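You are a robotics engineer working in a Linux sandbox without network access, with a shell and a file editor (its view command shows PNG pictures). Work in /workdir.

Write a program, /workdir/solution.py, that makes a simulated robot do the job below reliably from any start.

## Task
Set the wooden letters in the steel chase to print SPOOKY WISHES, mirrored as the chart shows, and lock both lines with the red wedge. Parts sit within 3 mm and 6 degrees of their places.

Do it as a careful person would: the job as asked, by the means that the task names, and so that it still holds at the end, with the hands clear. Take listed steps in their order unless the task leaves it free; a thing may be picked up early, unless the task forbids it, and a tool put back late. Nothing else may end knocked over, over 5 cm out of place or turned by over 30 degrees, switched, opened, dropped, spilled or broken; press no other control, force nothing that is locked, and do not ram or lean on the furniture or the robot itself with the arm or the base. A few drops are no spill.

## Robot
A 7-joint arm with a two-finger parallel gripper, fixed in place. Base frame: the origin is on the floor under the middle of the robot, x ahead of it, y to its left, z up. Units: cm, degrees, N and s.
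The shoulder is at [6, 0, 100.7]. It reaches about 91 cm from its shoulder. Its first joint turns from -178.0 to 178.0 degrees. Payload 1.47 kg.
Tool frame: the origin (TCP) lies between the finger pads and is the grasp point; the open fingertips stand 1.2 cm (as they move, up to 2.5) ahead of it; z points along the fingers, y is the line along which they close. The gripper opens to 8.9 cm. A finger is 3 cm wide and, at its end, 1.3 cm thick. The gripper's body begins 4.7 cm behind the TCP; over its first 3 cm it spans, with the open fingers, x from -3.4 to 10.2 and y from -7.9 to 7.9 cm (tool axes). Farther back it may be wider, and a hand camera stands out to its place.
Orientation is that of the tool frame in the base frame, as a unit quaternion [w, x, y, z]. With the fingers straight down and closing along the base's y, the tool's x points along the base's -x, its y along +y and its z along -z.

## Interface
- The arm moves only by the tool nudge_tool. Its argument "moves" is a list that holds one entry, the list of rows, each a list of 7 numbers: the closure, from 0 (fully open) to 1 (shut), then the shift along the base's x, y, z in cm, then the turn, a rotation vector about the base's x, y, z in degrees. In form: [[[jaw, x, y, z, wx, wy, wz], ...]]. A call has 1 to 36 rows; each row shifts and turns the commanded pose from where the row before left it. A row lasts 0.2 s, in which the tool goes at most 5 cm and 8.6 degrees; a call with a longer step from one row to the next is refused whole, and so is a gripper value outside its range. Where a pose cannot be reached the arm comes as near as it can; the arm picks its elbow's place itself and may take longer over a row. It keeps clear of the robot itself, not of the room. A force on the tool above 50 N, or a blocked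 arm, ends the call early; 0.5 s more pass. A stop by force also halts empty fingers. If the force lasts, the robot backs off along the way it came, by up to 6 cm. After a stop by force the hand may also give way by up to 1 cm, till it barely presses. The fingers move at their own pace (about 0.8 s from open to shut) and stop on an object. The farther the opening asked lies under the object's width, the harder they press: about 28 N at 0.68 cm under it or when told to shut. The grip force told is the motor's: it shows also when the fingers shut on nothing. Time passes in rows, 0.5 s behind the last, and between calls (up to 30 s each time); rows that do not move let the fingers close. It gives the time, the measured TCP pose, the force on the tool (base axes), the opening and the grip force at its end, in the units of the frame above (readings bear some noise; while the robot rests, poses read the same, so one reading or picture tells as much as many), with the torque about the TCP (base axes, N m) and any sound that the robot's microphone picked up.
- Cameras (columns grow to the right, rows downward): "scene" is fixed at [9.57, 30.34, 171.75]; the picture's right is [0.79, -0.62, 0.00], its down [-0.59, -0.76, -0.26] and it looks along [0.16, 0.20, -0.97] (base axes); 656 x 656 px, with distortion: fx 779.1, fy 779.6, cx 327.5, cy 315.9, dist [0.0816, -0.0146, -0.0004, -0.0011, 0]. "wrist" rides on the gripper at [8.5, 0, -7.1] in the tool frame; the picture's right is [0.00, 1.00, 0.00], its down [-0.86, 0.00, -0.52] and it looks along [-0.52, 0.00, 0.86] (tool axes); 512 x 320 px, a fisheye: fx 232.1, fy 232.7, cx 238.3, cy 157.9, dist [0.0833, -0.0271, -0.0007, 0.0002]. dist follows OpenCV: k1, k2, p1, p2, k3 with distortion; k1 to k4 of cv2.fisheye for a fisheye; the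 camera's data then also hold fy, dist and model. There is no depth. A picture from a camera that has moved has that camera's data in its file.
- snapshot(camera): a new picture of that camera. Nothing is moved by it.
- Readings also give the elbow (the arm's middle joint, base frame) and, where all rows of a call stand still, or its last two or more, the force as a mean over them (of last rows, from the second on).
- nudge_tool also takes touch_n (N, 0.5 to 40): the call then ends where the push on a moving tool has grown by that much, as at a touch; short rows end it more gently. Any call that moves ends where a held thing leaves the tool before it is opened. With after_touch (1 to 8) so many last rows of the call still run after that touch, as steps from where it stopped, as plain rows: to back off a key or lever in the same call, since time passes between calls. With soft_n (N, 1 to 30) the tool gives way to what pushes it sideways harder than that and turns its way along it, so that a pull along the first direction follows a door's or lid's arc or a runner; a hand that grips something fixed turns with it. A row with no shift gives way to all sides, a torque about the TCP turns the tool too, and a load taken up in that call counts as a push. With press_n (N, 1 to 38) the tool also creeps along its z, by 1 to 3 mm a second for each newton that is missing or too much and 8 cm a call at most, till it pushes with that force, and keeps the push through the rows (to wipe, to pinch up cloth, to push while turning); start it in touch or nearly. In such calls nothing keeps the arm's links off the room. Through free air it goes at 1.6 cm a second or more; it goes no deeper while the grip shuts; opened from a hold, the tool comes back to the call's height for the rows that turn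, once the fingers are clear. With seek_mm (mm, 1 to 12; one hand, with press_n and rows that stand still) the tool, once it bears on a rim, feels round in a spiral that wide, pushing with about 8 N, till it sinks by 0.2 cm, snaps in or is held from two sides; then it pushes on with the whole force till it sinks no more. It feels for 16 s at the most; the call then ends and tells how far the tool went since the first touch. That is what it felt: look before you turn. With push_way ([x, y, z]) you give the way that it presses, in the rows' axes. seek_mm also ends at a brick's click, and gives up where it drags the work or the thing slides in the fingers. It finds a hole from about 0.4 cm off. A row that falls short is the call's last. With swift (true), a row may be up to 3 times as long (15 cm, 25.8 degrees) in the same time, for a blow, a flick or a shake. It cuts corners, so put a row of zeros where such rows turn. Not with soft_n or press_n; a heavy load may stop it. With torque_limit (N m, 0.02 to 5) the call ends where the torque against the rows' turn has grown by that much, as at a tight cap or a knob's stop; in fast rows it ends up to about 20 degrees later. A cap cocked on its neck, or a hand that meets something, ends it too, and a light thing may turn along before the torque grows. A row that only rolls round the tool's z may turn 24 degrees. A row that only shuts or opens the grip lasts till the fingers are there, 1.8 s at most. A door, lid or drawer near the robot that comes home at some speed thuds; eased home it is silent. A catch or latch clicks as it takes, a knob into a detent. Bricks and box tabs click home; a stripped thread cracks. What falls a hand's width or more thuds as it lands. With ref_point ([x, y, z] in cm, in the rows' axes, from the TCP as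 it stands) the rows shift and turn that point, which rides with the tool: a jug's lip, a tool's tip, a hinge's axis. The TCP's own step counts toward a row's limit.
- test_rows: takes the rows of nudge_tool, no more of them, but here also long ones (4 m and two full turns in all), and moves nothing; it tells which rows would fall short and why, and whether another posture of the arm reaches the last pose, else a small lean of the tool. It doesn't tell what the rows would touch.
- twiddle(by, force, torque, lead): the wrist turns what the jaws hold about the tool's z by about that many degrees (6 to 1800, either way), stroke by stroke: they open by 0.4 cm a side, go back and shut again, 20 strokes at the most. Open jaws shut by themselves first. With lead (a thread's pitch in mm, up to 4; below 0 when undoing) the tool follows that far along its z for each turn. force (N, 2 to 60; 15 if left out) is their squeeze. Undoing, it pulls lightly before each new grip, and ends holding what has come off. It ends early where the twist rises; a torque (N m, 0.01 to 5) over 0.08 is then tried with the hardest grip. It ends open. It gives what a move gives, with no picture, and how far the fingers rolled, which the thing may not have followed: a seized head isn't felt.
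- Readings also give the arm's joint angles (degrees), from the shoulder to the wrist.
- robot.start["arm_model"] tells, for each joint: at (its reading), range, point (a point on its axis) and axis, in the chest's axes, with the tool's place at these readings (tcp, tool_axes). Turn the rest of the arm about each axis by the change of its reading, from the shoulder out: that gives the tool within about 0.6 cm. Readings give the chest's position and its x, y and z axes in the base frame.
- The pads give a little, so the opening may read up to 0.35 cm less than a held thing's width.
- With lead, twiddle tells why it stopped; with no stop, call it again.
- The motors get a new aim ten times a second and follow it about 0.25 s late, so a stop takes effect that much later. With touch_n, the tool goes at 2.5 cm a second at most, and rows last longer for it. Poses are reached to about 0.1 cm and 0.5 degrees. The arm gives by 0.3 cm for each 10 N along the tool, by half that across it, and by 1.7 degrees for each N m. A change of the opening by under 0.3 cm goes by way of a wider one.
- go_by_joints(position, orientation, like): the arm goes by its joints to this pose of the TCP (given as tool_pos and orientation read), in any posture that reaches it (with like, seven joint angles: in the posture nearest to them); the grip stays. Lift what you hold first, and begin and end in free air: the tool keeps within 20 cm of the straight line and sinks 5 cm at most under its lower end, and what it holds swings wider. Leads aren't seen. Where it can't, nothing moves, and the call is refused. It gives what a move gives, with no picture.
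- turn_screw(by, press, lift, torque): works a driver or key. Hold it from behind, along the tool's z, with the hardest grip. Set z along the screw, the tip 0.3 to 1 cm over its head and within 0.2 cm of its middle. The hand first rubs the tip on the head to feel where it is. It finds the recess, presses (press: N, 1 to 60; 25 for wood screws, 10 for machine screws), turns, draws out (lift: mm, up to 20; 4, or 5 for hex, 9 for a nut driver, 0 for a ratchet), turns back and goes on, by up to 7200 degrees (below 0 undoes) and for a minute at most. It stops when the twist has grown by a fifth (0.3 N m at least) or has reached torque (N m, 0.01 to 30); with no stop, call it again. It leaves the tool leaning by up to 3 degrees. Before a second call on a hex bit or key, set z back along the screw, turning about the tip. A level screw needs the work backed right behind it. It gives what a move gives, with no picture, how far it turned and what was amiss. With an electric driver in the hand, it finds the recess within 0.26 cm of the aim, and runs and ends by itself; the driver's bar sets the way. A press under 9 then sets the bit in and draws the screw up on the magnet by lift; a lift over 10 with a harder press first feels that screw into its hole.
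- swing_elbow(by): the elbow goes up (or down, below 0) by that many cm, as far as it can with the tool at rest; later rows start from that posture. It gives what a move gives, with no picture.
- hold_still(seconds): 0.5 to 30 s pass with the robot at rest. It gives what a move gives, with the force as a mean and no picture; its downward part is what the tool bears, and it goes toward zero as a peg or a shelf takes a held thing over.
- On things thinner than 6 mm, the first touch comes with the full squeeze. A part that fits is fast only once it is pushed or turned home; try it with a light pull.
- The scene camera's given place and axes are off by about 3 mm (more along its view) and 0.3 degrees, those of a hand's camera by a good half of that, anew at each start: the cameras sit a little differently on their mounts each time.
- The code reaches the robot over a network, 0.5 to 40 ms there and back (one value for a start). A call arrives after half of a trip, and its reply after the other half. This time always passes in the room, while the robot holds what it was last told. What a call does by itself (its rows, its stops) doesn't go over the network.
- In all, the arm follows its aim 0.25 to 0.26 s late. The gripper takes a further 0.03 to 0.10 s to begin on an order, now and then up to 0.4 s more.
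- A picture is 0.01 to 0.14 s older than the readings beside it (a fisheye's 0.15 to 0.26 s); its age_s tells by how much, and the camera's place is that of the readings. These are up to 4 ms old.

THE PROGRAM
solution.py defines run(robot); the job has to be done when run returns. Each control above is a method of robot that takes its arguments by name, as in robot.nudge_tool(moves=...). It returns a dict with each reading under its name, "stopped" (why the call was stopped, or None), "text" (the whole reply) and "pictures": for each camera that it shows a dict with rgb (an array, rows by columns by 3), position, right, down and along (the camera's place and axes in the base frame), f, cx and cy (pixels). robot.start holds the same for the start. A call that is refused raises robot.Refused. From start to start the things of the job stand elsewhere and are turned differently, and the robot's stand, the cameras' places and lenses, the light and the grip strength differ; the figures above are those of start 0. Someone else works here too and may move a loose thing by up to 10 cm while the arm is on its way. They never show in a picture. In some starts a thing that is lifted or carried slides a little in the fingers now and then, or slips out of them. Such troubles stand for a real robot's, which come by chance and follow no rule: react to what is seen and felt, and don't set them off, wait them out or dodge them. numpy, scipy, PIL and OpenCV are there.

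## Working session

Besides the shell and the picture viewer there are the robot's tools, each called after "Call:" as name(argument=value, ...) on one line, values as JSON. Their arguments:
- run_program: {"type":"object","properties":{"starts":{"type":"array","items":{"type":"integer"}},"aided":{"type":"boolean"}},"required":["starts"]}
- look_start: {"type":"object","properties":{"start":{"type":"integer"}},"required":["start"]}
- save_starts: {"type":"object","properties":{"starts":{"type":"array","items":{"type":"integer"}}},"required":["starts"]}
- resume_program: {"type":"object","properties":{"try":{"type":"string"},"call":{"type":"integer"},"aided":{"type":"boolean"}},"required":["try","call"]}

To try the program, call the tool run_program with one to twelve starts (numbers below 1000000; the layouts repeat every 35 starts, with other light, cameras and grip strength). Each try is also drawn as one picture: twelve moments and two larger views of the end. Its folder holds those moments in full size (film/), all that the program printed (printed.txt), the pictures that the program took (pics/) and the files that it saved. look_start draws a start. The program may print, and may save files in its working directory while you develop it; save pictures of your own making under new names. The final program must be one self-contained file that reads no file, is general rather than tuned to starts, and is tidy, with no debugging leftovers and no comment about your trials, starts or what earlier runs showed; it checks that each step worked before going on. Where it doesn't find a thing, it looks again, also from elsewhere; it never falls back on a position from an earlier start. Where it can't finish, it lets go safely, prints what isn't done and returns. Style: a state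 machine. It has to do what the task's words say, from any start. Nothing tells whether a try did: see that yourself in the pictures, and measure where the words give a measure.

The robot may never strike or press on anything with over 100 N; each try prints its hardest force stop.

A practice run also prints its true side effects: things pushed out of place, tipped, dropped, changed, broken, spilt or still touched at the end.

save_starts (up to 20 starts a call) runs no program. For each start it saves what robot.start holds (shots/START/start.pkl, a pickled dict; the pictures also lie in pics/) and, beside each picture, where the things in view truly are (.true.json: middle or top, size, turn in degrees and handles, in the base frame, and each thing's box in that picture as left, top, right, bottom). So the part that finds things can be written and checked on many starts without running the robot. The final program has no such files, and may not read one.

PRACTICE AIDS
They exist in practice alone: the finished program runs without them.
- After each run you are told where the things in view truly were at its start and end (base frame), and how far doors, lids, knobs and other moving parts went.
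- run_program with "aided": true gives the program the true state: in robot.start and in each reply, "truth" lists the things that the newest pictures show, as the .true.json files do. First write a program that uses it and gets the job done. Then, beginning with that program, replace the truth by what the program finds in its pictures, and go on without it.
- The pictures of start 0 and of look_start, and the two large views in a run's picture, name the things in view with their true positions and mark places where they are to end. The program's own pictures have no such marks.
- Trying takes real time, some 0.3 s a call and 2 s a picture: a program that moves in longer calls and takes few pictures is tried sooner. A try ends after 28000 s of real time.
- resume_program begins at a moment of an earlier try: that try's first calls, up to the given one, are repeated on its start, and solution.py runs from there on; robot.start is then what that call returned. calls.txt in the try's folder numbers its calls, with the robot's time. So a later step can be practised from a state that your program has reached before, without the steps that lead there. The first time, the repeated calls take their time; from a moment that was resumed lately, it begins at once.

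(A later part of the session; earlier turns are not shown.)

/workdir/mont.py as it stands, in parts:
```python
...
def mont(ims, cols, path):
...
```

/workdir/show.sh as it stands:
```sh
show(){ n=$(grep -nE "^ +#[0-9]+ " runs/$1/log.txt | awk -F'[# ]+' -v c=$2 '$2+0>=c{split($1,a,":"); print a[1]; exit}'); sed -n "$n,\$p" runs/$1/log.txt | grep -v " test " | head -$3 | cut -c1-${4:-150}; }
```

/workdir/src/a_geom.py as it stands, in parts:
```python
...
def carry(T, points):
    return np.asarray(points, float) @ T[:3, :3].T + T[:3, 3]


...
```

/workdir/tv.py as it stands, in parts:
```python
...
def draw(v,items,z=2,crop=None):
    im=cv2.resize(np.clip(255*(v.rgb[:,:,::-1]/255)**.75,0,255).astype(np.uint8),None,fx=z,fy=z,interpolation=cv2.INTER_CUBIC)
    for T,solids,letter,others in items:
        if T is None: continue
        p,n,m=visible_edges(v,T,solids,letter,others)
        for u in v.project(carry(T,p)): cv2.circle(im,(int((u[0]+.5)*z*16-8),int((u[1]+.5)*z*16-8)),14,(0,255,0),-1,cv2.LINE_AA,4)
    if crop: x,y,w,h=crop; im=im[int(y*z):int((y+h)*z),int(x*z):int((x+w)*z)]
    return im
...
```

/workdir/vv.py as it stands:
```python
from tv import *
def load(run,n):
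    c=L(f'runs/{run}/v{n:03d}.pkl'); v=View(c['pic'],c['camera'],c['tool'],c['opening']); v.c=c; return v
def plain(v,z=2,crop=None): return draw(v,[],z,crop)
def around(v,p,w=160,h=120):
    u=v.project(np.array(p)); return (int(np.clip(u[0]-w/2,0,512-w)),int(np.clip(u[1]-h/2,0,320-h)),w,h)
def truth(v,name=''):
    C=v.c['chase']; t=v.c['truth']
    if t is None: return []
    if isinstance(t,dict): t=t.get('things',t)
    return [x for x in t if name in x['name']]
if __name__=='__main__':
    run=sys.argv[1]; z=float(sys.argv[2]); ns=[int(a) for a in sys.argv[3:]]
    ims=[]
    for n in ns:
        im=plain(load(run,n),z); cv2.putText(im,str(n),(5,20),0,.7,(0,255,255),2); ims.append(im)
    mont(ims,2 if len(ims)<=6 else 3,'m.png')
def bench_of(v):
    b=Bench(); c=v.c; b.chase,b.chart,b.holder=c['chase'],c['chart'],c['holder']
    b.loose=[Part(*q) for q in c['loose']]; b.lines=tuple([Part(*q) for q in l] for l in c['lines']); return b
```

Call:
run_program(starts=[171,173,174,141,142,143,144,145,146,148,149,150], aided=true)

```text
start 171: the program ran to its end; ended at 627 s after 385 calls; force stops 0; side effects: none; picture: runs/026_start171/film.png
truly, at the start (base frame, cm): letter s block middle [46.3, 44.1, 76.2], turned 147.0 degrees; letter p block middle [29.8, 49.6, 76.2], turned 39.0 degrees; letter o block middle [39.0, 50.6, 76.2], turned -59.0 degrees; letter o block middle [46.4, 21.1, 76.2], turned 163.0 degrees; letter k block middle [37.4, 32.4, 76.2], turned -73.0 degrees; letter y block middle [41.6, 40.7, 76.2], turned 55.0 degrees; letter w block middle [56.6, 32.8, 76.2], turned -21.0 degrees; letter i block middle [30.3, 37.4, 76.2], turned -60.0 degrees; letter s block middle [44.5, 34.7, 76.2], turned -123.0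 degrees; letter h block middle [40.7, 25.4, 76.2], turned -117.0 degrees; letter e block middle [47.5, 38.1, 76.2], turned -105.0 degrees; letter s block middle [36.6, 57.9, 76.2], turned -160.0 degrees; locking wedge middle [34.6, 44.1, 77.0], turned -152.0 degrees; pen pot middle [52.0, 56.9, 79.9], turned 135.0 degrees; desk lamp middle [71.0, 56.2, 97.8], turned 135.0 degrees; desk lamp switch middle [62.6, 54.4, 77.2], slid to -0.0 (shut 0.0, open 0.2)
truly, at the end (base frame, cm): letter s block middle [25.3, 53.4, 76.7], turned -45.0 degrees; letter p block middle [24.0, 54.8, 76.7], turned -45.0 degrees; letter o block middle [22.6, 56.2, 76.7], turned -45.0 degrees; letter o block middle [21.1, 57.7, 76.7], turned -45.0 degrees; letter k block middle [19.5, 59.2, 76.7], turned -45.0 degrees; letter y block middle [18.0, 60.7, 76.7], turned -45.0 degrees; letter w block middle [21.5, 50.5, 76.7], turned -45.0 degrees; letter i block middle [19.9, 52.1, 76.7], turned -45.0 degrees; letter s block middle [18.8, 53.2, 76.7], turned -45.0 degrees; letter h block middle [17.4, 54.7, 76.7], turned -45.0 degrees; letter e block middle [15.8, 56.1, 76.7], turned -45.0 degrees; letter s block middle [14.5, 57.4, 76.7], turned -45.0 degrees; locking wedge middle [15.1, 60.4, 77.5], turned -45.0 degrees; type chart middle [22.2, 70.1, 83.1], turned -49.0 degrees; pen pot middle [52.0, 56.9, 79.9], turned 135.0 degrees; swing lid middle [52.6, 77.4, 88.7], turned to 0.0 degrees (shut 0.0, open 80.0)
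truly, parts that move: desk lamp switch slides from 0 (shut) to 2 (open) mm: -0 at the start, -0 to -0 on the way, -0 at the end; swing lid turns from 0 (shut) to 80 (open) degrees: 0 at the start, 0 to 0 on the way, 0 at the end
SPOOKY WISHES is set and locked.
time 627 calls 385 views 59

start 173: the program ran to its end; ended at 591 s after 355 calls; force stops 0; side effects: none; picture: runs/026_start173/film.png
truly, at the start (base frame, cm): letter s block middle [43.5, 31.8, 76.2], turned -11.0 degrees; letter p block middle [46.4, 37.9, 76.2], turned 114.0 degrees; letter o block middle [37.5, 49.1, 76.2], turned -120.0 degrees; letter o block middle [52.9, 27.7, 76.2], turned 9.0 degrees; letter k block middle [32.3, 51.1, 76.2], turned 92.0 degrees; letter y block middle [25.2, 48.7, 76.2], turned -123.0 degrees; letter w block middle [48.4, 24.7, 76.2], turned -29.0 degrees; letter i block middle [44.3, 47.7, 76.2], turned -37.0 degrees; letter s block middle [50.4, 49.5, 76.2], turned -9.0 degrees; letter h block middle [35.6, 39.3, 76.2], turned 178.0 degrees; letter e block middle [61.7, 38.7, 76.2], turned 32.0 degrees; letter s block middle [48.2, 44.0, 76.2], turned -158.0 degrees; locking wedge middle [52.0, 32.9, 77.4], turned -45.0 degrees
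truly, at the end (base frame, cm): letter s block middle [28.8, 57.0, 76.7], turned -45.0 degrees; letter p block middle [27.5, 58.3, 76.7], turned -45.0 degrees; letter o block middle [26.1, 59.7, 76.7], turned -45.0 degrees; letter o block middle [24.6, 61.2, 76.7], turned 135.0 degrees; letter k block middle [23.1, 62.8, 76.7], turned -45.0 degrees; letter y block middle [21.6, 64.3, 76.7], turned -45.0 degrees; letter w block middle [25.0, 54.1, 76.7], turned -45.0 degrees; letter i block middle [23.5, 55.7, 76.7], turned -45.0 degrees; letter s block middle [18.1, 61.0, 76.7], turned -45.0 degrees; letter h block middle [20.9, 58.2, 76.7], turned -45.0 degrees; letter e block middle [19.4, 59.7, 76.7], turned -45.0 degrees; letter s block middle [22.4, 56.7, 76.7], turned -45.0 degrees; locking wedge middle [18.5, 63.8, 77.5], turned 135.0 degrees; type chart middle [31.0, 72.5, 83.1], turned -39.0 degrees; pen pot middle [55.5, 60.5, 79.9], turned 135.0 degrees; mounted word stamp middle [45.8, 85.9, 76.1], turned 177.0 degrees
truly, parts that move: desk lamp switch slides from 0 (shut) to 2 (open) mm: -0 at the start, -0 to -0 on the way, -0 at the end
SPOOKY WISHES is set and locked.
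time 591 calls 355 views 55

start 174: the program ran to its end; ended at 688 s after 432 calls; force stops 0; side effects: none; picture: runs/026_start174/film.png
truly, at the start (base frame, cm): letter s block middle [44.0, 52.6, 76.2], turned 75.0 degrees; letter p block middle [50.0, 48.6, 76.2], turned -111.0 degrees; letter o block middle [38.0, 55.9, 76.2], turned -105.0 degrees; letter o block middle [37.9, 44.1, 76.2], turned 147.0 degrees; letter k block middle [48.8, 25.8, 76.2], turned 144.0 degrees; letter y block middle [42.3, 61.9, 76.2], turned -161.0 degrees; letter w block middle [29.7, 48.6, 76.2], turned 138.0 degrees; letter i block middle [57.9, 36.6, 76.2], turned 35.0 degrees; letter s block middle [44.9, 32.9, 76.2], turned -107.0 degrees; letter h block middle [58.9, 44.3, 76.2], turned 26.0 degrees; letter e block middle [44.2, 38.7, 76.2], turned -50.0 degrees; letter s block middle [42.6, 46.1, 76.2], turned 78.0 degrees; locking wedge middle [50.6, 41.5, 77.0], turned 52.0 degrees; pen pot middle [55.5, 60.5, 79.9], turned 135.0 degrees; desk lamp middle [74.6, 59.7, 97.8], turned 135.0 degrees; desk lamp switch middle [66.2, 57.9, 77.2], slid to -0.0 (shut 0.0, open 0.2)
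truly, at the end (base frame, cm): letter s block middle [22.4, 56.7, 76.7], turned -45.0 degrees; letter p block middle [27.5, 58.3, 76.7], turned -45.0 degrees; letter o block middle [26.0, 59.7, 76.7], turned -45.0 degrees; letter o block middle [24.6, 61.2, 76.7], turned 135.0 degrees; letter k block middle [23.0, 62.8, 76.7], turned -45.0 degrees; letter y block middle [21.5, 64.3, 76.7], turned -45.0 degrees; letter w block middle [25.0, 54.1, 76.7], turned -45.0 degrees; letter i block middle [23.5, 55.6, 76.7], turned 135.0 degrees; letter s block middle [28.8, 56.9, 76.7], turned -45.0 degrees; letter h block middle [20.9, 58.2, 76.7], turned 135.0 degrees; letter e block middle [19.4, 59.7, 76.7], turned -45.0 degrees; letter s block middle [18.1, 61.0, 76.7], turned -45.0 degrees; locking wedge middle [18.5, 64.0, 77.5], turned -45.0 degrees; type chart middle [22.4, 75.1, 83.1], turned -38.0 degrees; pen pot middle [55.5, 60.5, 79.9], turned 135.0 degrees; mounted word stamp middle [45.8, 85.9, 76.1], turned 177.0 degrees
truly, parts that move: desk lamp switch slides from 0 (shut) to 2 (open) mm: -0 at the start, -0 to -0 on the way, -0 at the end
bring: the arm was stopped on its way
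bring: the arm was stopped on its way
SPOOKY WISHES is set and locked.
time 688 calls 432 views 67

start 141: the program ran to its end; ended at 642 s after 405 calls; force stops 0; side effects: none; picture: runs/026_start141/film.png
truly, at the start (base frame, cm): letter s block middle [66.2, 36.9, 76.2], turned -122.0 degrees; letter p block middle [40.5, 42.7, 76.2], turned -87.0 degrees; letter o block middle [50.9, 48.8, 76.2], turned 150.0 degrees; letter o block middle [57.6, 46.9, 76.2], turned 147.0 degrees; letter k block middle [46.8, 32.3, 76.2], turned -120.0 degrees; letter y block middle [46.7, 60.6, 76.2], turned -7.0 degrees; letter w block middle [44.9, 53.0, 76.2], turned 3.0 degrees; letter i block middle [44.4, 37.9, 76.2], turned 174.0 degrees; letter s block middle [55.7, 54.9, 76.2], turned 50.0 degrees; letter h block middle [47.0, 44.1, 76.2], turned 8.0 degrees; letter e block middle [50.8, 37.3, 76.2], turned 40.0 degrees; letter s block middle [62.6, 48.6, 76.2], turned 51.0 degrees; locking wedge middle [57.4, 40.9, 77.0], turned -50.0 degrees
truly, at the end (base frame, cm): letter s block middle [35.9, 56.9, 76.7], turned -45.0 degrees; letter p block middle [34.6, 58.3, 76.7], turned -45.0 degrees; letter o block middle [33.2, 59.7, 76.7], turned 135.0 degrees; letter o block middle [31.7, 61.2, 76.7], turned 135.0 degrees; letter k block middle [30.1, 62.8, 76.7], turned -45.0 degrees; letter y block middle [28.6, 64.3, 76.7], turned -45.0 degrees; letter w block middle [32.1, 54.1, 76.7], turned -45.0 degrees; letter i block middle [30.5, 55.6, 76.7], turned -45.0 degrees; letter s block middle [29.4, 56.7, 76.7], turned -45.0 degrees; letter h block middle [28.0, 58.2, 76.7], turned 135.0 degrees; letter e block middle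 [26.4, 59.7, 76.7], turned -45.0 degrees; letter s block middle [25.1, 61.1, 76.7], turned -45.0 degrees; locking wedge middle [25.6, 64.0, 77.5], turned 135.0 degrees; pen pot middle [62.6, 60.5, 79.9], turned 135.0 degrees; type chart middle [30.3, 74.7, 83.1], turned -39.0 degrees; eraser middle [67.2, 68.6, 75.6], turned 155.0 degrees
truly, parts that move: desk lamp switch slides from 0 (shut) to 2 (open) mm: -0 at the start, -0 to -0 on the way, -0 at the end; swing lid turns from 0 (shut) to 80 (open) degrees: 0 at the start, 0 to 0 on the way, 0 at the end
grasp: the arm was stopped on its way
approach: Y is not where it was seen
SPOOKY WISHES is set and locked.
time 642 calls 405 views 65

start 142: the program ran to its end; ended at 590 s after 370 calls; force stops 0; side effects: none; picture: runs/026_start142/film.png
truly, at the start (base frame, cm): letter s block middle [47.8, 33.7, 76.2], turned -12.0 degrees; letter p block middle [49.2, 63.3, 76.2], turned -38.0 degrees; letter o block middle [43.7, 55.0, 76.2], turned 166.0 degrees; letter o block middle [60.9, 47.4, 76.2], turned 54.0 degrees; letter k block middle [41.3, 45.0, 76.2], turned 68.0 degrees; letter y block middle [51.2, 38.5, 76.2], turned 143.0 degrees; letter w block middle [46.0, 42.3, 76.2], turned -53.0 degrees; letter i block middle [37.3, 61.0, 76.2], turned -52.0 degrees; letter s block middle [38.9, 53.0, 76.2], turned -127.0 degrees; letter h block middle [35.0, 50.6, 76.2], turned -99.0 degrees; letter e block middle [54.6, 48.4, 76.2], turned 156.0 degrees; letter s block middle [54.9, 42.6, 76.2], turned -37.0 degrees; locking wedge middle [55.5, 36.4, 77.4], turned -45.0 degrees
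truly, at the end (base frame, cm): letter s block middle [21.7, 64.6, 76.7], turned -45.0 degrees; letter p block middle [31.0, 61.8, 76.7], turned -45.0 degrees; letter o block middle [29.6, 63.2, 76.7], turned -45.0 degrees; letter o block middle [28.1, 64.7, 76.7], turned 135.0 degrees; letter k block middle [26.5, 66.3, 76.7], turned -45.0 degrees; letter y block middle [25.0, 67.8, 76.7], turned -45.0 degrees; letter w block middle [28.5, 57.6, 76.7], turned -45.0 degrees; letter i block middle [27.0, 59.2, 76.7], turned 135.0 degrees; letter s block middle [25.9, 60.3, 76.7], turned -45.0 degrees; letter h block middle [24.5, 61.8, 76.7], turned -45.0 degrees; letter e block middle [23.0, 63.3, 76.7], turned -45.0 degrees; letter s block middle [32.3, 60.5, 76.7], turned -45.0 degrees; locking wedge middle [22.1, 67.6, 77.5], turned 135.0 degrees; type chart middle [35.6, 74.2, 83.1], turned -42.0 degrees; pen pot middle [59.0, 64.0, 79.9], turned 135.0 degrees; mounted word stamp middle [49.3, 89.4, 76.1], turned 177.0 degrees
truly, parts that move: desk lamp switch slides from 0 (shut) to 2 (open) mm: -0 at the start, -0 to -0 on the way, -0 at the end
SPOOKY WISHES is set and locked.
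time 590 calls 370 views 56

start 143: the program ran to its end; ended at 614 s after 373 calls; force stops 0; side effects: none; picture: runs/026_start143/film.png
truly, at the start (base frame, cm): letter s block middle [66.2, 10.1, 76.2], turned 140.0 degrees; letter p block middle [45.8, 25.9, 76.2], turned -8.0 degrees; letter o block middle [67.9, 15.2, 76.2], turned 83.0 degrees; letter o block middle [48.3, 34.8, 76.2], turned 88.0 degrees; letter k block middle [48.4, 11.2, 76.2], turned 127.0 degrees; letter y block middle [55.2, 29.3, 76.2], turned -4.0 degrees; letter w block middle [59.7, 20.0, 76.2], turned 134.0 degrees; letter i block middle [61.0, 14.5, 76.2], turned 69.0 degrees; letter s block middle [48.4, 20.8, 76.2], turned -87.0 degrees; letter h block middle [67.2, 28.3, 76.2], turned -151.0 degrees; letter e block middle [60.4, 28.3, 76.2], turned 42.0 degrees; letter s block middle [66.7, 21.3, 76.2], turned -120.0 degrees; locking wedge middle [65.5, 3.5, 77.0], turned 133.0 degrees
truly, at the end (base frame, cm): letter s block middle [55.6, 39.9, 76.7], turned -90.0 degrees; letter p block middle [55.7, 41.8, 76.7], turned -90.0 degrees; letter o block middle [55.6, 45.9, 76.7], turned 90.0 degrees; letter o block middle [55.6, 43.8, 76.7], turned 90.0 degrees; letter k block middle [55.6, 48.1, 76.7], turned -90.0 degrees; letter y block middle [55.6, 50.2, 76.7], turned -90.0 degrees; letter w block middle [50.9, 40.6, 76.7], turned -90.0 degrees; letter i block middle [50.9, 42.8, 76.7], turned 90.0 degrees; letter s block middle [50.9, 44.3, 76.7], turned -90.0 degrees; letter h block middle [51.0, 46.4, 76.7], turned -90.0 degrees; letter e block middle [50.9, 48.5, 76.7], turned -90.0 degrees; letter s block middle [50.9, 50.4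, 76.7], turned -90.0 degrees; locking wedge middle [53.2, 52.1, 77.5], turned -90.0 degrees; type chart middle [68.4, 51.6, 83.1], turned -81.0 degrees; pen pot middle [77.0, 23.5, 79.9], turned 90.0 degrees; swing lid middle [91.9, 37.6, 88.7], turned to 0.0 degrees (shut 0.0, open 80.0)
truly, parts that move: desk lamp switch slides from 0 (shut) to 2 (open) mm: -0 at the start, -0 to -0 on the way, -0 at the end; swing lid turns from 0 (shut) to 80 (open) degrees: 0 at the start, 0 to 0 on the way, 0 at the end
grasp: the fingers did not close on H
SPOOKY WISHES is set and locked.
time 614 calls 373 views 59

start 144: the program ran to its end; ended at 468 s after 265 calls; force stops 0; side effects: none; picture: runs/026_start144/film.png
truly, at the start (base frame, cm): letter s block middle [59.2, 40.7, 76.2], turned -114.0 degrees; letter p block middle [45.9, 66.0, 76.2], turned 166.0 degrees; letter o block middle [41.4, 51.4, 76.2], turned 144.0 degrees; letter o block middle [45.4, 44.2, 76.2], turned -44.0 degrees; letter k block middle [57.1, 47.2, 76.2], turned 129.0 degrees; letter y block middle [36.2, 53.4, 76.2], turned 75.0 degrees; letter w block middle [51.4, 33.6, 76.2], turned -92.0 degrees; letter i block middle [49.9, 46.9, 76.2], turned -120.0 degrees; letter s block middle [29.6, 52.0, 76.2], turned 115.0 degrees; letter h block middle [40.9, 58.8, 76.2], turned 148.0 degrees; letter e block middle [33.7, 48.8, 76.2], turned -168.0 degrees; letter s block middle [34.6, 62.0, 76.2], turned 175.0 degrees; locking wedge middle [41.2, 39.4, 77.0], turned -106.0 degrees
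truly, at the end (base frame, cm): letter s block middle [59.2, 40.7, 76.2], turned -114.0 degrees; letter p block middle [27.5, 65.4, 76.7], turned -45.0 degrees; letter o block middle [26.0, 66.8, 76.7], turned 135.0 degrees; letter o block middle [24.6, 68.3, 76.7], turned 135.0 degrees; letter k block middle [23.0, 69.8, 76.7], turned -45.0 degrees; letter y block middle [21.5, 71.3, 76.7], turned -45.0 degrees; letter w block middle [25.0, 61.2, 76.7], turned -45.0 degrees; letter i block middle [22.9, 63.6, 76.7], turned -143.0 degrees; letter s block middle [28.8, 64.0, 76.7], turned -45.0 degrees; letter h block middle [40.9, 58.8, 76.2], turned 148.0 degrees; letter e block middle [33.7, 48.8, 76.2], turned -168.0 degrees; letter s block middle [34.6, 62.0, 76.2], turned 175.0 degrees; locking wedge middle [41.2, 39.4, 77.0], turned -106.0 degrees; type chart middle [33.5, 78.8, 83.1], turned -50.0 degrees; pen pot middle [55.5, 67.5, 79.9], turned 135.0 degrees; swing lid middle [56.1, 88.0, 88.7], turned to 0.0 degrees (shut 0.0, open 80.0)
truly, parts that move: desk lamp switch slides from 0 (shut) to 2 (open) mm: -0 at the start, -0 to -0 on the way, -0 at the end; swing lid turns from 0 (shut) to 80 (open) degrees: 0 at the start, 0 to 0 on the way, 0 at the end
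bring: the arm was stopped on its way
no way was found to fetch I
Not finished. Set so far: SPOOKY / W; the wedge is not in.
time 468 calls 265 views 41

start 145: the program ran to its end; ended at 1868 s after 1148 calls; force stops 0; side effects: none; picture: runs/026_start145/film.png
truly, at the start (base frame, cm): letter s block middle [34.6, 65.0, 76.2], turned 17.0 degrees; letter p block middle [18.8, 48.1, 76.2], turned 61.0 degrees; letter o block middle [15.4, 51.8, 76.2], turned 69.0 degrees; letter o block middle [48.9, 44.9, 76.2], turned -108.0 degrees; letter k block middle [41.5, 46.5, 76.2], turned -118.0 degrees; letter y block middle [25.5, 62.1, 76.2], turned 112.0 degrees; letter w block middle [35.6, 29.5, 76.2], turned -157.0 degrees; letter i block middle [50.4, 39.5, 76.2], turned -123.0 degrees; letter s block middle [32.9, 35.0, 76.2], turned -173.0 degrees; letter h block middle [33.4, 55.6, 76.2], turned 176.0 degrees; letter e block middle [42.7, 32.2, 76.2], turned -54.0 degrees; letter s block middle [26.7, 50.8, 76.2], turned -95.0 degrees; locking wedge middle [35.1, 42.2, 77.0], turned -146.0 degrees
truly, at the end (base frame, cm): letter s block middle [34.6, 65.0, 76.2], turned 17.0 degrees; letter p block middle [16.8, 61.9, 76.7], turned -44.0 degrees; letter o block middle [15.3, 63.4, 76.7], turned 136.0 degrees; letter o block middle [13.0, 65.7, 76.7], turned -43.0 degrees; letter k block middle [11.2, 67.3, 77.1], turned -45.0 degrees; letter y block middle [9.8, 68.9, 76.7], turned -43.0 degrees; letter w block middle [35.6, 29.5, 76.2], turned -157.0 degrees; letter i block middle [50.4, 39.5, 76.2], turned -123.0 degrees; letter s block middle [18.2, 60.5, 76.7], turned -45.0 degrees; letter h block middle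 [33.4, 55.6, 76.2], turned 176.0 degrees; letter e block middle [42.7, 32.2, 76.2], turned -54.0 degrees; letter s block middle [26.7, 50.8, 76.2], turned -95.0 degrees; locking wedge middle [35.1, 42.2, 77.0], turned -146.0 degrees; type chart middle [12.1, 77.8, 83.1], turned -44.0 degrees; pen pot middle [44.9, 64.0, 79.9], turned 135.0 degrees; mounted word stamp middle [35.2, 89.4, 76.1], turned 177.0 degrees
truly, parts that move: desk lamp switch slides from 0 (shut) to 2 (open) mm: -0 at the start, -0 to -0 on the way, -0 at the end; swing lid turns from 0 (shut) to 80 (open) degrees: 0 at the start, 0 to 0 on the way, 0 at the end
573, in look_at
    return self.look()
           ~~~~~~~~~^^
  File "solution.py", line 1560, in look
    view = self.arm.look()
  File "solution.py", line 2012, in _look2
    assert _n[0] < 260, 'too many views'
           ^^^^^^^^^^^
AssertionError: too many views

search: too many views
CRASH  try: r = f(self)
             ~^^^^^^
  File "solution.py", line 1653, in search
    self.look_at(carry(self.bench.chase, [*station, 1]), 25)
    ~~~~~~~~~~~~^^^^^^^^^^^^^^^^^^^^^^^^^^^^^^^^^^^^^^^^^^^^
  File "solution.py", line 1573, in look_at
    return self.look()
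           ~~~~~~~~~^^
  File "solution.py", line 1560, in look
    view = self.arm.look()
  File "solution.py", line 2012, in _look2
    assert _n[0] < 260, 'too many views'
           ^^^^^^^^^^^
AssertionError: too many views

search: too many views
CRASH  try: r = f(self)
             ~^^^^^^
  File "solution.py", line 1653, in search
    self.look_at(carry(self.bench.chase, [*station, 1]), 25)
    ~~~~~~~~~~~~^^^^^^^^^^^^^^^^^^^^^^^^^^^^^^^^^^^^^^^^^^^^
  File "solution.py", line 1573, in look_at
    return self.look()
           ~~~~~~~~~^^
  File "solution.py", line 1560, in look
    view = self.arm.look()
  File "solution.py", line 2012, in _look2
    assert _n[0] < 260, 'too many views'
           ^^^^^^^^^^^
AssertionError: too many views

search: too many views
CRASH  try: r = f(self)
             ~^^^^^^
  File "solution.py", line 1653, in search
    self.look_at(carry(self.bench.chase, [*station, 1]), 25)
    ~~~~~~~~~~~~^^^^^^^^^^^^^^^^^^^^^^^^^^^^^^^^^^^^^^^^^^^^
  File "solution.py", line 1573, in look_at
    return self.look()
           ~~~~~~~~~^^
  File "solution.py", line 1560, in look
    view = self.arm.look()
  File "solution.py", line 2012, in _look2
    assert _n[0] < 260, 'too many views'
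           ^^^^^^^^^^^
AssertionError: too many views

search: too many views
CRASH  try: r = f(self)
             ~^^^^^^
  File "solution.py", line 1653, in search
    self.look_at(carry(self.bench.chase, [*station, 1]), 25)
    ~~~~~~~~~~~~^^^^^^^^^^^^^^^^^^^^^^^^^^^^^^^^^^^^^^^^^^^^
  File "solution.py", line 1573, in look_at
    return self.look()
           ~~~~~~~~~^^
  File "solution.py", line 1560, in look
    view = self.arm.look()
  File "solution.py", line 2012, in _look2
    assert _n[0] < 260, 'too many views'
           ^^^^^^^^^^^
AssertionError: too many views

search: too many views
Not finished. Set so far: SPOO / -; the wedge is not in.
time 1868 calls 1148 views 260

start 146: the program ran to its end; ended at 910 s after 585 calls; force stops 0; side effects: none; picture: runs/026_start146/film.png
truly, at the start (base frame, cm): letter s block middle [47.4, 43.7, 76.2], turned -119.0 degrees; letter p block middle [49.9, 58.9, 76.2], turned 85.0 degrees; letter o block middle [48.5, 32.3, 76.2], turned 44.0 degrees; letter o block middle [66.5, 43.1, 76.2], turned -49.0 degrees; letter k block middle [61.3, 46.7, 76.2], turned -74.0 degrees; letter y block middle [52.8, 54.7, 76.2], turned -57.0 degrees; letter w block middle [54.8, 48.1, 76.2], turned 67.0 degrees; letter i block middle [47.1, 52.4, 76.2], turned -158.0 degrees; letter s block middle [37.4, 55.9, 76.2], turned -43.0 degrees; letter h block middle [35.0, 51.6, 76.2], turned -144.0 degrees; letter e block middle [40.3, 50.0, 76.2], turned -39.0 degrees; letter s block middle [39.1, 43.2, 76.2], turned -121.0 degrees; locking wedge middle [55.5, 36.4, 77.4], turned -45.0 degrees
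truly, at the end (base frame, cm): letter s block middle [32.4, 60.5, 76.7], turned -45.0 degrees; letter p block middle [31.0, 61.8, 76.7], turned -45.0 degrees; letter o block middle [29.6, 63.3, 76.7], turned 135.0 degrees; letter o block middle [28.1, 64.7, 76.7], turned -45.0 degrees; letter k block middle [26.6, 66.3, 76.7], turned -45.0 degrees; letter y block middle [25.1, 67.8, 76.7], turned -45.0 degrees; letter w block middle [28.5, 57.6, 76.7], turned -45.0 degrees; letter i block middle [27.0, 59.2, 76.7], turned -45.0 degrees; letter s block middle [25.9, 60.3, 76.7], turned -45.0 degrees; letter h block middle [24.4, 61.7, 76.7], turned -45.0 degrees; letter e block middle [22.9, 63.2, 76.7], turned -45.0 degrees; letter s block middle [21.6, 64.5, 76.7], turned -45.0 degrees; locking wedge middle [22.1, 67.5, 77.5], turned -45.0 degrees; type chart middle [34.4, 70.5, 83.1], turned -47.0 degrees; pen pot middle [59.0, 64.0, 79.9], turned 135.0 degrees; mounted word stamp middle [49.3, 89.4, 76.1], turned 177.0 degrees
truly, parts that move: desk lamp switch slides from 0 (shut) to 2 (open) mm: -0 at the start, -0 to -0 on the way, -0 at the end
grasp: the arm was stopped on its way
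bring: the arm was stopped on its way
bring: the arm was stopped on its way
bring: the arm was stopped on its way
bring: the arm was stopped on its way
SPOOKY WISHES is set and locked.
time 910 calls 585 views 86

start 148: the program ran to its end; ended at 601 s after 393 calls; force stops 0; side effects: none; picture: runs/026_start148/film.png
truly, at the start (base frame, cm): letter s block middle [52.9, 42.0, 76.2], turned 44.0 degrees; letter p block middle [36.3, 38.4, 76.2], turned -118.0 degrees; letter o block middle [36.4, 51.5, 76.2], turned -35.0 degrees; letter o block middle [48.3, 52.5, 76.2], turned 135.0 degrees; letter k block middle [53.4, 49.2, 76.2], turned 133.0 degrees; letter y block middle [45.9, 47.9, 76.2], turned 86.0 degrees; letter w block middle [42.6, 43.9, 76.2], turned 145.0 degrees; letter i block middle [49.4, 24.5, 76.2], turned 16.0 degrees; letter s block middle [44.9, 56.6, 76.2], turned 46.0 degrees; letter h block middle [39.6, 33.7, 76.2], turned 100.0 degrees; letter e block middle [35.3, 67.3, 76.2], turned 125.0 degrees; letter s block middle [30.9, 45.0, 76.2], turned -175.0 degrees; locking wedge middle [52.0, 32.9, 77.4], turned -45.0 degrees
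truly, at the end (base frame, cm): letter s block middle [28.8, 57.0, 76.7], turned -45.0 degrees; letter p block middle [27.5, 58.3, 76.7], turned -45.0 degrees; letter o block middle [26.0, 59.7, 76.7], turned -45.0 degrees; letter o block middle [24.5, 61.2, 76.7], turned 135.0 degrees; letter k block middle [23.0, 62.8, 76.7], turned -45.0 degrees; letter y block middle [21.5, 64.3, 76.7], turned -45.0 degrees; letter w block middle [25.0, 54.1, 76.7], turned -45.0 degrees; letter i block middle [23.5, 55.7, 76.7], turned -45.0 degrees; letter s block middle [18.1, 61.0, 76.7], turned -45.0 degrees; letter h block middle [20.9, 58.2, 76.7], turned 135.0 degrees; letter e block middle [19.4, 59.7, 76.7], turned -45.0 degrees; letter s block middle [22.4, 56.8, 76.7], turned -45.0 degrees; locking wedge middle [18.5, 64.0, 77.5], turned -45.0 degrees; type chart middle [18.7, 75.1, 83.1], turned -22.0 degrees; pen pot middle [55.5, 60.5, 79.9], turned 135.0 degrees; swing lid middle [56.1, 81.0, 88.7], turned to 0.0 degrees (shut 0.0, open 80.0)
truly, parts that move: desk lamp switch slides from 0 (shut) to 2 (open) mm: -0 at the start, -0 to -0 on the way, -0 at the end; swing lid turns from 0 (shut) to 80 (open) degrees: 0 at the start, 0 to 0 on the way, 0 at the end
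SPOOKY WISHES is set and locked.
time 601 calls 393 views 58

start 149: the program ran to its end; ended at 531 s after 358 calls; force stops 0; side effects: none; picture: runs/026_start149/film.png
truly, at the start (base frame, cm): letter s block middle [43.3, 48.1, 76.2], turned 73.0 degrees; letter p block middle [36.7, 25.8, 76.2], turned 120.0 degrees; letter o block middle [42.4, 18.8, 76.2], turned -123.0 degrees; letter o block middle [24.5, 39.1, 76.2], turned 65.0 degrees; letter k block middle [41.3, 31.5, 76.2], turned 133.0 degrees; letter y block middle [50.1, 37.4, 76.2], turned 14.0 degrees; letter w block middle [36.9, 41.0, 76.2], turned -171.0 degrees; letter i block middle [27.4, 49.5, 76.2], turned -160.0 degrees; letter s block middle [25.5, 45.7, 76.2], turned -134.0 degrees; letter h block middle [33.1, 35.1, 76.2], turned -59.0 degrees; letter e block middle [37.9, 53.0, 76.2], turned 41.0 degrees; letter s block middle [14.7, 43.4, 76.2], turned -32.0 degrees; locking wedge middle [44.9, 25.8, 77.4], turned -45.0 degrees; desk lamp middle [67.5, 52.6, 97.8], turned 135.0 degrees; pen pot middle [48.4, 53.4, 79.9], turned 135.0 degrees
truly, at the end (base frame, cm): letter s block middle [21.8, 49.9, 76.7], turned -45.0 degrees; letter p block middle [20.4, 51.3, 76.7], turned -45.0 degrees; letter o block middle [17.5, 54.1, 76.7], turned 135.0 degrees; letter o block middle [19.0, 52.6, 76.7], turned 135.0 degrees; letter k block middle [15.9, 55.7, 76.7], turned -46.0 degrees; letter y block middle [14.4, 57.3, 76.7], turned -45.0 degrees; letter w block middle [17.9, 47.0, 76.7], turned -45.0 degrees; letter i block middle [16.4, 48.6, 76.7], turned -45.0 degrees; letter s block middle [11.0, 54.0, 76.7], turned -45.0 degrees; letter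 h block middle [13.8, 51.1, 76.7], turned -45.0 degrees; letter e block middle [12.3, 52.6, 76.7], turned -45.0 degrees; letter s block middle [15.3, 49.7, 76.7], turned -45.0 degrees; locking wedge middle [11.4, 57.0, 77.5], turned -45.0 degrees; type chart middle [21.7, 67.6, 83.1], turned -58.0 degrees; pen pot middle [48.4, 53.4, 79.9], turned 135.0 degrees; swing lid middle [49.1, 73.9, 88.7], turned to 0.0 degrees (shut 0.0, open 80.0)
truly, parts that move: desk lamp switch slides from 0 (shut) to 2 (open) mm: -0 at the start, -0 to -0 on the way, -0 at the end; swing lid turns from 0 (shut) to 80 (open) degrees: 0 at the start, 0 to 0 on the way, 0 at the end
SPOOKY WISHES is set and locked.
time 531 calls 358 views 57

start 150: the program ran to its end; ended at 621 s after 557 calls; force stops 0; side effects: none; picture: runs/026_start150/film.png
truly, at the start (base frame, cm): letter s block middle [29.4, 29.2, 76.2], turned -1.0 degrees; letter p block middle [39.6, 36.3, 76.2], turned -148.0 degrees; letter o block middle [36.5, 44.5, 76.2], turned 138.0 degrees; letter o block middle [53.9, 21.5, 76.2], turned -4.0 degrees; letter k block middle [31.2, 45.4, 76.2], turned 114.0 degrees; letter y block middle [55.4, 29.3, 76.2], turned 51.0 degrees; letter w block middle [28.8, 36.3, 76.2], turned 113.0 degrees; letter i block middle [39.6, 22.6, 76.2], turned -112.0 degrees; letter s block middle [33.0, 32.8, 76.2], turned 64.0 degrees; letter h block middle [34.8, 54.9, 76.2], turned 27.0 degrees; letter e block middle [37.7, 29.9, 76.2], turned -139.0 degrees; letter s block middle [47.5, 43.2, 76.2], turned 25.0 degrees; locking wedge middle [48.4, 22.3, 77.4], turned -45.0 degrees; type chart middle [20.4, 64.6, 83.1], turned -53.0 degrees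; pen pot middle [52.0, 49.9, 79.9], turned 135.0 degrees; swing lid middle [52.6, 70.4, 88.7], turned to 0.0 degrees (shut 0.0, open 80.0)
truly, at the end (base frame, cm): letter s block middle [18.8, 46.1, 76.7], turned -45.0 degrees; letter p block middle [23.9, 47.6, 76.7], turned -45.0 degrees; letter o block middle [22.5, 49.1, 76.7], turned 135.0 degrees; letter o block middle [21.0, 50.6, 76.7], turned 135.0 degrees; letter k block middle [19.5, 52.1, 76.7], turned -45.0 degrees; letter y block middle [17.9, 53.6, 76.7], turned -45.0 degrees; letter w block middle [21.5, 43.5, 76.7], turned -45.0 degrees; letter i block middle [20.0, 45.1, 76.7], turned -45.0 degrees; letter s block middle [25.3, 46.4, 76.7], turned -45.0 degrees; letter h block middle [17.3, 47.6, 76.7], turned -45.0 degrees; letter e block middle [15.9, 49.1, 76.7], turned -45.0 degrees; letter s block middle [14.5, 50.5, 76.7], turned -45.0 degrees; locking wedge middle [14.9, 53.3, 77.5], turned -45.0 degrees; pen pot middle [52.0, 49.9, 79.9], turned 135.0 degrees; type chart middle [20.4, 64.6, 83.1], turned -53.0 degrees; eraser middle [56.6, 58.0, 75.6], turned 155.0 degrees
truly, parts that move: swing lid turns from 0 (shut) to 80 (open) degrees: 0 at the start, 0 to 0 on the way, 0 at the end; desk lamp switch slides from 0 (shut) to 2 (open) mm: -0 at the start, -0 to -0 on the way, -0 at the end
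approach: W is not where it was seen
bring: the arm was stopped on its way
SPOOKY WISHES is set and locked.
time 621 calls 557 views 64
```

```bash
cd /workdir && rm -rf runs/*/pics runs/023_*; for s in 144 145 146 150 141 143; do ./lg.sh 026_start$s; done; tail -32 runs/026_start144/log.txt | grep -v " test " | cut -c1-170 | sed 's/J \[[^]]*\]//'
```

```text
026_start144: [wedge] sea[wedge 0.88 err 0.1 t0/0] stu #42 S [0.94S f0.006]|0 i(1.04) clo(0.01) #73 P [0.95P]x30>mat set P|0 O|10 O|10 K|10* #172 Y [0.95Y]|10 i(0.82) clo(-0.07) W|0 #224 I [0.92I]|0 {#237 403s n17  [ 2.17 -2.07  6.85]  row 17: SLIP; the c} <<#237 bring: stopped>> rec sea[I 0.81 err 0.1 t88/90] <<#264 no way was found to fetch I>> <<#265 Not finished. Set so far: SPOOKY / W; the wedge is not in.>> <<#265 time 468 calls 265 views 41>>
026_start145: [wedge] sea[wedge 0.85 err 0.0 t0/0] stu #42 S [0.93S f0.002]|0 i(-0.06) P|10* O|30 O|45 #124 K [0.95K]x0 i(2.05) clo(0.01) #154 Y [0.97Y]|20>mat set #171 Y [0.96Y]x0 i che <<#212 check: not seen in place: K>> rec sea[K 0.17 err 2.9 t17/25][K 0.29 err 0.1 t27/25][K] sea[K 0.15 err 3.0 t16/25][K 0.33 err 0.1 t24/25][K] #366 Y [0.97Y]x0>mat <<#375 grasp: the fingers met something on the way down to Y>> rec sea[K 0.28 err 0.1 t24/25][K 0.16 err 3.0 t19/25][K] sea[K 0.30 err 0.1 t24/25][K 0.22 err 0.7 t45/25][K] #698 Y [0.97Y]x20>mat <<#707 grasp: the fingers met something on the way down to Y>> rec sea[K 0.28 err 0.1 t25/25][K 0.17 err 2.8 t12/25][K] sea {#808 1351s n28  [-0.02  2.59 15.09]   SHORT} <<#808 search: stopped>> rec sea[K 0.18 err 3.0 t19/25][K 0.08 err 1.2 t0/25][K] sea[K 0.18 err 3.1 t26/25][K 0.27  #967 Y [0.96Y]x0>mat <<#976 grasp: the fingers met something on the way down to Y>> rec sea[K 0.26 err 0.1 t24/25][K 0.18 err 3.0 t15/25][K] sea[K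 0.16 err 3.0 t18/25][K 0.20 err 2.9 t13/25] <<#1126 CRASH  try: r = f(self)>> ass ? <<#1126 search: too many views>> rec sea <<#1129 CRASH  try: r = f(self)>> ass ? <<#1129 search: to
026_start146: [wedge] sea[wedge 0.86 err 0.0 t0/0] stu #45 S [0.94S f0.006]x10 i(-0.01) P|10 O|0* #111 O [0.88O]x20 i(2.34) clo(0.05) #149 K [0.93K]x20 i*(2.69) clo(-0.00) #183 Y [0.95Y]x20>mat set Y|10 #222 W [0.94W]|0 {#233 363s n5  [30.98  8.97  6.59]  row 5: SLIP; the com} <<#233 grasp: stopped>> rec sea #238 W [0.93W]|0 {#251 387s n20  [18.04  3.39  7.  ]  row 11: SLIP; the c} <<#251 bring: stopped>> rec sea[W 0.79 err 0.1 t90/90] #285 W x45>mat {#298 451s n26  [29.48 -2.58  5.92]  row 26: SLIP; the c} <<#298 bring: stopped>> rec sea[W 0.85 err 0.2 t180/180] #322 W |160>mat {#335 517s n27  [31.09 -1.4   6.09]  row 25: SLIP; the c} <<#335 bring: stopped>> rec sea[W 0.81 err 0.1 t90/90] #356 W |70>mat set #373 W [0.95W]|0 i(0.74) clo(0.13) I|0 clo(0.06) stu S|30 #459 H [0.87H]|0 {#472 732s n18  [ 4.01 -2.32  8.05]  row 11: SLIP; the c} <<#472 bring: stopped>> rec sea #477 H [0.87H]|0 i(0.81) clo(0.06) E|0* stu S|0 #561 wedge |0 i(-0.06) <<#585 DONE>> <<#585 time 910 calls 585 views 86>>
026_start150: [wedge] sea[wedge 0.87 err 0.1 t0/0] stu #42 S [0.91S f0.001]|0 i(0.13) P|10 O|30 O|20* K|10 Y|10 #167 W [0.00S f0.000][0.00S f0.000] <<#176 approach: W is not where it was seen>> rec #177 W [0.94W]|0 {#190 297s n35  [14.65 -0.29  7.04]  row 24: SLIP; the c} <<#190 bring: stopped>> rec sea W|0 I|0 stu #248 S [0.91S f0.003]|0 i(0.15) #268 H [0.95H]x60>mat #275 H [0.93H]x60>mat set unw H|0* E|0 stu S|30 #531 wedge |0 i(-0.07) <<#557 DONE>> <<#557 time 621 calls 557 views 64>>
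026_start141: [wedge] sea[wedge 0.84 err 0.0 t0/0] stu S|10 P|0 #89 O [0.87O][0.90O]|0 i(0.55) clo(-0.00) O|0* #149 K [0.90K]|0 i(0.41) clo(0.02) #184 Y [0.95Y]|10 {#195 320s n5  [10.26 12.24  6.74]  row 5: SLIP; the com} <<#195 grasp: stopped>> rec #196 Y [0.00S f0.000][0.00S f0.000] <<#205 approach: Y is not where it was seen>> rec sea Y|10 W|0 I|0 stu S|30 H|0 E|0 stu S|20 #377 wedge |0 i(0.07) <<#405 DONE>> <<#405 time 642 calls 405 views 65>>
026_start143: [wedge] sea[wedge 0.84 err 0.0 t0/0] stu #43 S [0.93S f0.002]|0 i*(0.06) #64 P [0.93P]|10 i(2.30) clo(-0.02) O|0 #115 O [0.92O]x20 i*(2.27) clo(-0.05) K|0 Y|10 W|0 I|0 stu S|0 #259 H [0.89H]|20 <<#270 grasp: the fingers did not close on H>> rec sea H|60 E|0 stu S|45 #348 wedge |10 i(-0.10) <<#373 DONE>> <<#373 time 614 calls 373 views 59>>
    #235 398s n5  [32.91  6.28  6.61] yaw -74.7 tilt 180 F [-1. -0.  1.] op 2.8   
BRING I
    #237 403s n17  [ 2.17 -2.07  6.85] yaw -0.1 tilt 180 F [0. 0. 1.] op 2.0  stopped in row 17: the held thing left the tool; the commanded pose is 
PRINT bring: the arm was stopped on its way
RECOVER I
    #238 405s n7  [ 2.05 -2.14  9.63] yaw -0.1 tilt 180 F [ 1. -1.  1.] op 2.0   
CHOOSE 
SEARCH 
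    #241 407s n9  [ 7.58 -2.05 15.45] yaw 0.1 tilt 158 F [-1. -0.  0.] op 2.0   
    #242 view 37 
    #245 414s n17  [-1.87 -4.62 13.07] yaw 30.0 tilt 155 F [-1. -0.  0.] op 2.0   
    #246 view 38 
    #253 420s n13  [ 2.17 -6.77 13.01] yaw 89.8 tilt 155 F [-0.  0. -0.] op 2.0   
    #254 view 39 
    #259 430s n34  [ 3.1  -1.01 13.78] yaw -120.1 tilt 172 F [0. 1. 0.] op 2.0   
    #260 view 40 
    #263 436s n15  [ 6.78 -2.24 12.95] yaw -180.0 tilt 155 F [-1. -0.  0.] op 2.0   
    #264 view 41 
      find_loose I 0.81 err 0.1 t88/90 | [ 3.42 -2.29  1.66] yaw 173.2 tilt 88 spot [22.380630975792783, 64.41900326019746, 76.39999999999985]
  loose E[20. -5.]0/0.85 S[44.  7.]0/0.89 S[12.  5.]0/0.86 H[18.  7.]0/0.85 wedge[32. -6.]0/0.00 I[ 2. -2.]88/0.00 missing []
CHOOSE 
PRINT no way was found to fetch I
RETIRE 
    #265 468s n6  [ 6.74 -2.35 17.9 ] yaw 180.0 tilt 155 F [-0. -0. -0.] op 2.0   
PRINT Not finished. Set so far: SPOOKY / W; the wedge is not in.
PRINT time 468 calls 265 views 41
```

```bash
cd /workdir && . ./show.sh; show 026_start145 171 48 150 | sed 's/J \[[^]]*\]//' | grep -v "view"; python - <<'E'
from vv import *
import re
ims=[]
for run,n in (('026_start144',37),('026_start144',39),('026_start145',30),('026_start145',31),('026_start145',33),('026_start145',35)):
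    v=load(run,n); C=v.c['chase']
    im=draw(v,[],2.5,around(v,carry(C,[-1,0,2]),200,130)); cv2.putText(im,run[-3:]+' %d'%n,(5,20),0,.7,(0,255,255),2); ims.append(im)
mont(ims,3,'m.png')
E
```

```text
    #171 274s n7  [14.32  5.17  6.57] yaw -64.5 tilt 160 F [-0.  0. -0.] op 3.18   
CHOOSE Y
  plan Y [14.3   5.09  0.  ] yaw 115.5 tilt 0 | G [ 0.   -0.    3.65] yaw 90.0 tilt 0.0 op 3.4 | goal [-5.78  2.35  0.5 ] yaw 0.0 tilt 0 True cpu 0.5
APPROACH Y
    #173 275s n1  [14.33  5.17  6.56] yaw -64.5 tilt 160 F [ 0. -0. -1.] op 3.4   
    #175 280s n19  [14.22  5.04  6.69] yaw -154.4 tilt 180 F [-0.  0.  0.] op 3.4   
      read_block 0.96 Y [14.47  5.08  0.  ] yaw 115.3 tilt 0 flip 0.959
  plan Y [14.47  5.08  0.  ] yaw 115.3 tilt 0 | G [ 0.   -0.    3.65] yaw 90.0 tilt 0.0 op 3.4 | goal [-5.78  2.35  0.5 ] yaw 0.0 tilt 0 True cpu 2.0
GRASP Y
    #179 284s n6  [14.46  4.99  6.63] yaw -154.4 tilt 180 F [ 1. -0.  0.] op 3.4   
    #180 286s n9 5 [14.37  5.14  3.68] yaw -154.4 tilt 180 F [ 0. -1. -0.] op 3.4   
    #181 288s n1  [14.37  5.15  3.67] yaw -155.0 tilt 180 F [ 0. -0.  0.] op 2.06   
    #182 289s n5  [14.56  5.01  6.64] yaw -155.0 tilt 180 F [0. 1. 0.] op 2.06   
BRING Y
    #184 297s n36  [-0.28  2.5  10.03] yaw 89.9 tilt 180 F [ 0.  0. -0.] op 2.06   
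    #185 299s n5  [-5.74  2.4   6.72] yaw 90.0 tilt 180 F [-0.  0. -0.] op 2.06   
INSERT Y
    #187 300s n2  [-5.81  2.38  6.9 ] yaw 89.9 tilt 180 F [-0. -0. -1.] op 2.06   
    #188 303s n14 3 [-5.89  2.35  5.12] yaw 89.9 tilt 180 F [ 0. -0. -0.] op 2.06  stopped in row 12: the force on the tool cha
    #189 320s n1  [-5.55  2.3   4.23] yaw 94.0 tilt 179 F [-3.  6.  1.] op 2.06   
SLIDE Y
    #190 322s n4 4 [-5.57  2.32  4.24] yaw 94.0 tilt 179 F [-0.  0.  0.] op 2.06  stopped in row 4: the force on the tool chang
RELEASE Y
    #191 323s n1  [-5.5   2.14  4.12] yaw 93.9 tilt 179 F [-1. -1.  0.] op 2.4   
    #192 325s n7  [-5.42  2.09  7.41] yaw 94.2 tilt 179 F [-1.  0. -1.] op 2.44   
CHECK Y
    #196 330s n22  [ 3.07  2.45 12.58] yaw -0.1 tilt 158 F [ 0. -1.  1.] op 2.44   
    #200 334s n7  [ 0.33  2.43 13.73] yaw -0.2 tilt 172 F [ 0.  0. -0.] op 2.44   
    #204 342s n34  [ 2.43  2.33 13.21] yaw 179.7 tilt 155 F [-1.  0. -0.] op 2.44   
    #211 345s n7  [ 1.8   0.04 13.12] yaw 149.8 tilt 155 F [0. 1. 0.] op 2.44   
PRINT check: not seen in place: K
RECOVER Y
CHOOSE 
SEARCH 
    #215 352s n23  [-4.72 -2.33 15.87] yaw -120.1 tilt 158 F [-0. -0. -0.] op 2.44   
    #219 356s n4  [-8.4  -2.31 15.83] yaw -120.1 tilt 158 F [ 1. -0. -1.] op 2.44   
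    #223 362s n19  [ 1.34  2.31 12.89] yaw -179.8 tilt 155 F [-1. -0.  1.] op 2.44   
    #233 370s n31  [-0.77  2.43 13.95] yaw -0.1 tilt 172 F [ 0. -0.  0.] op 2.44   
```

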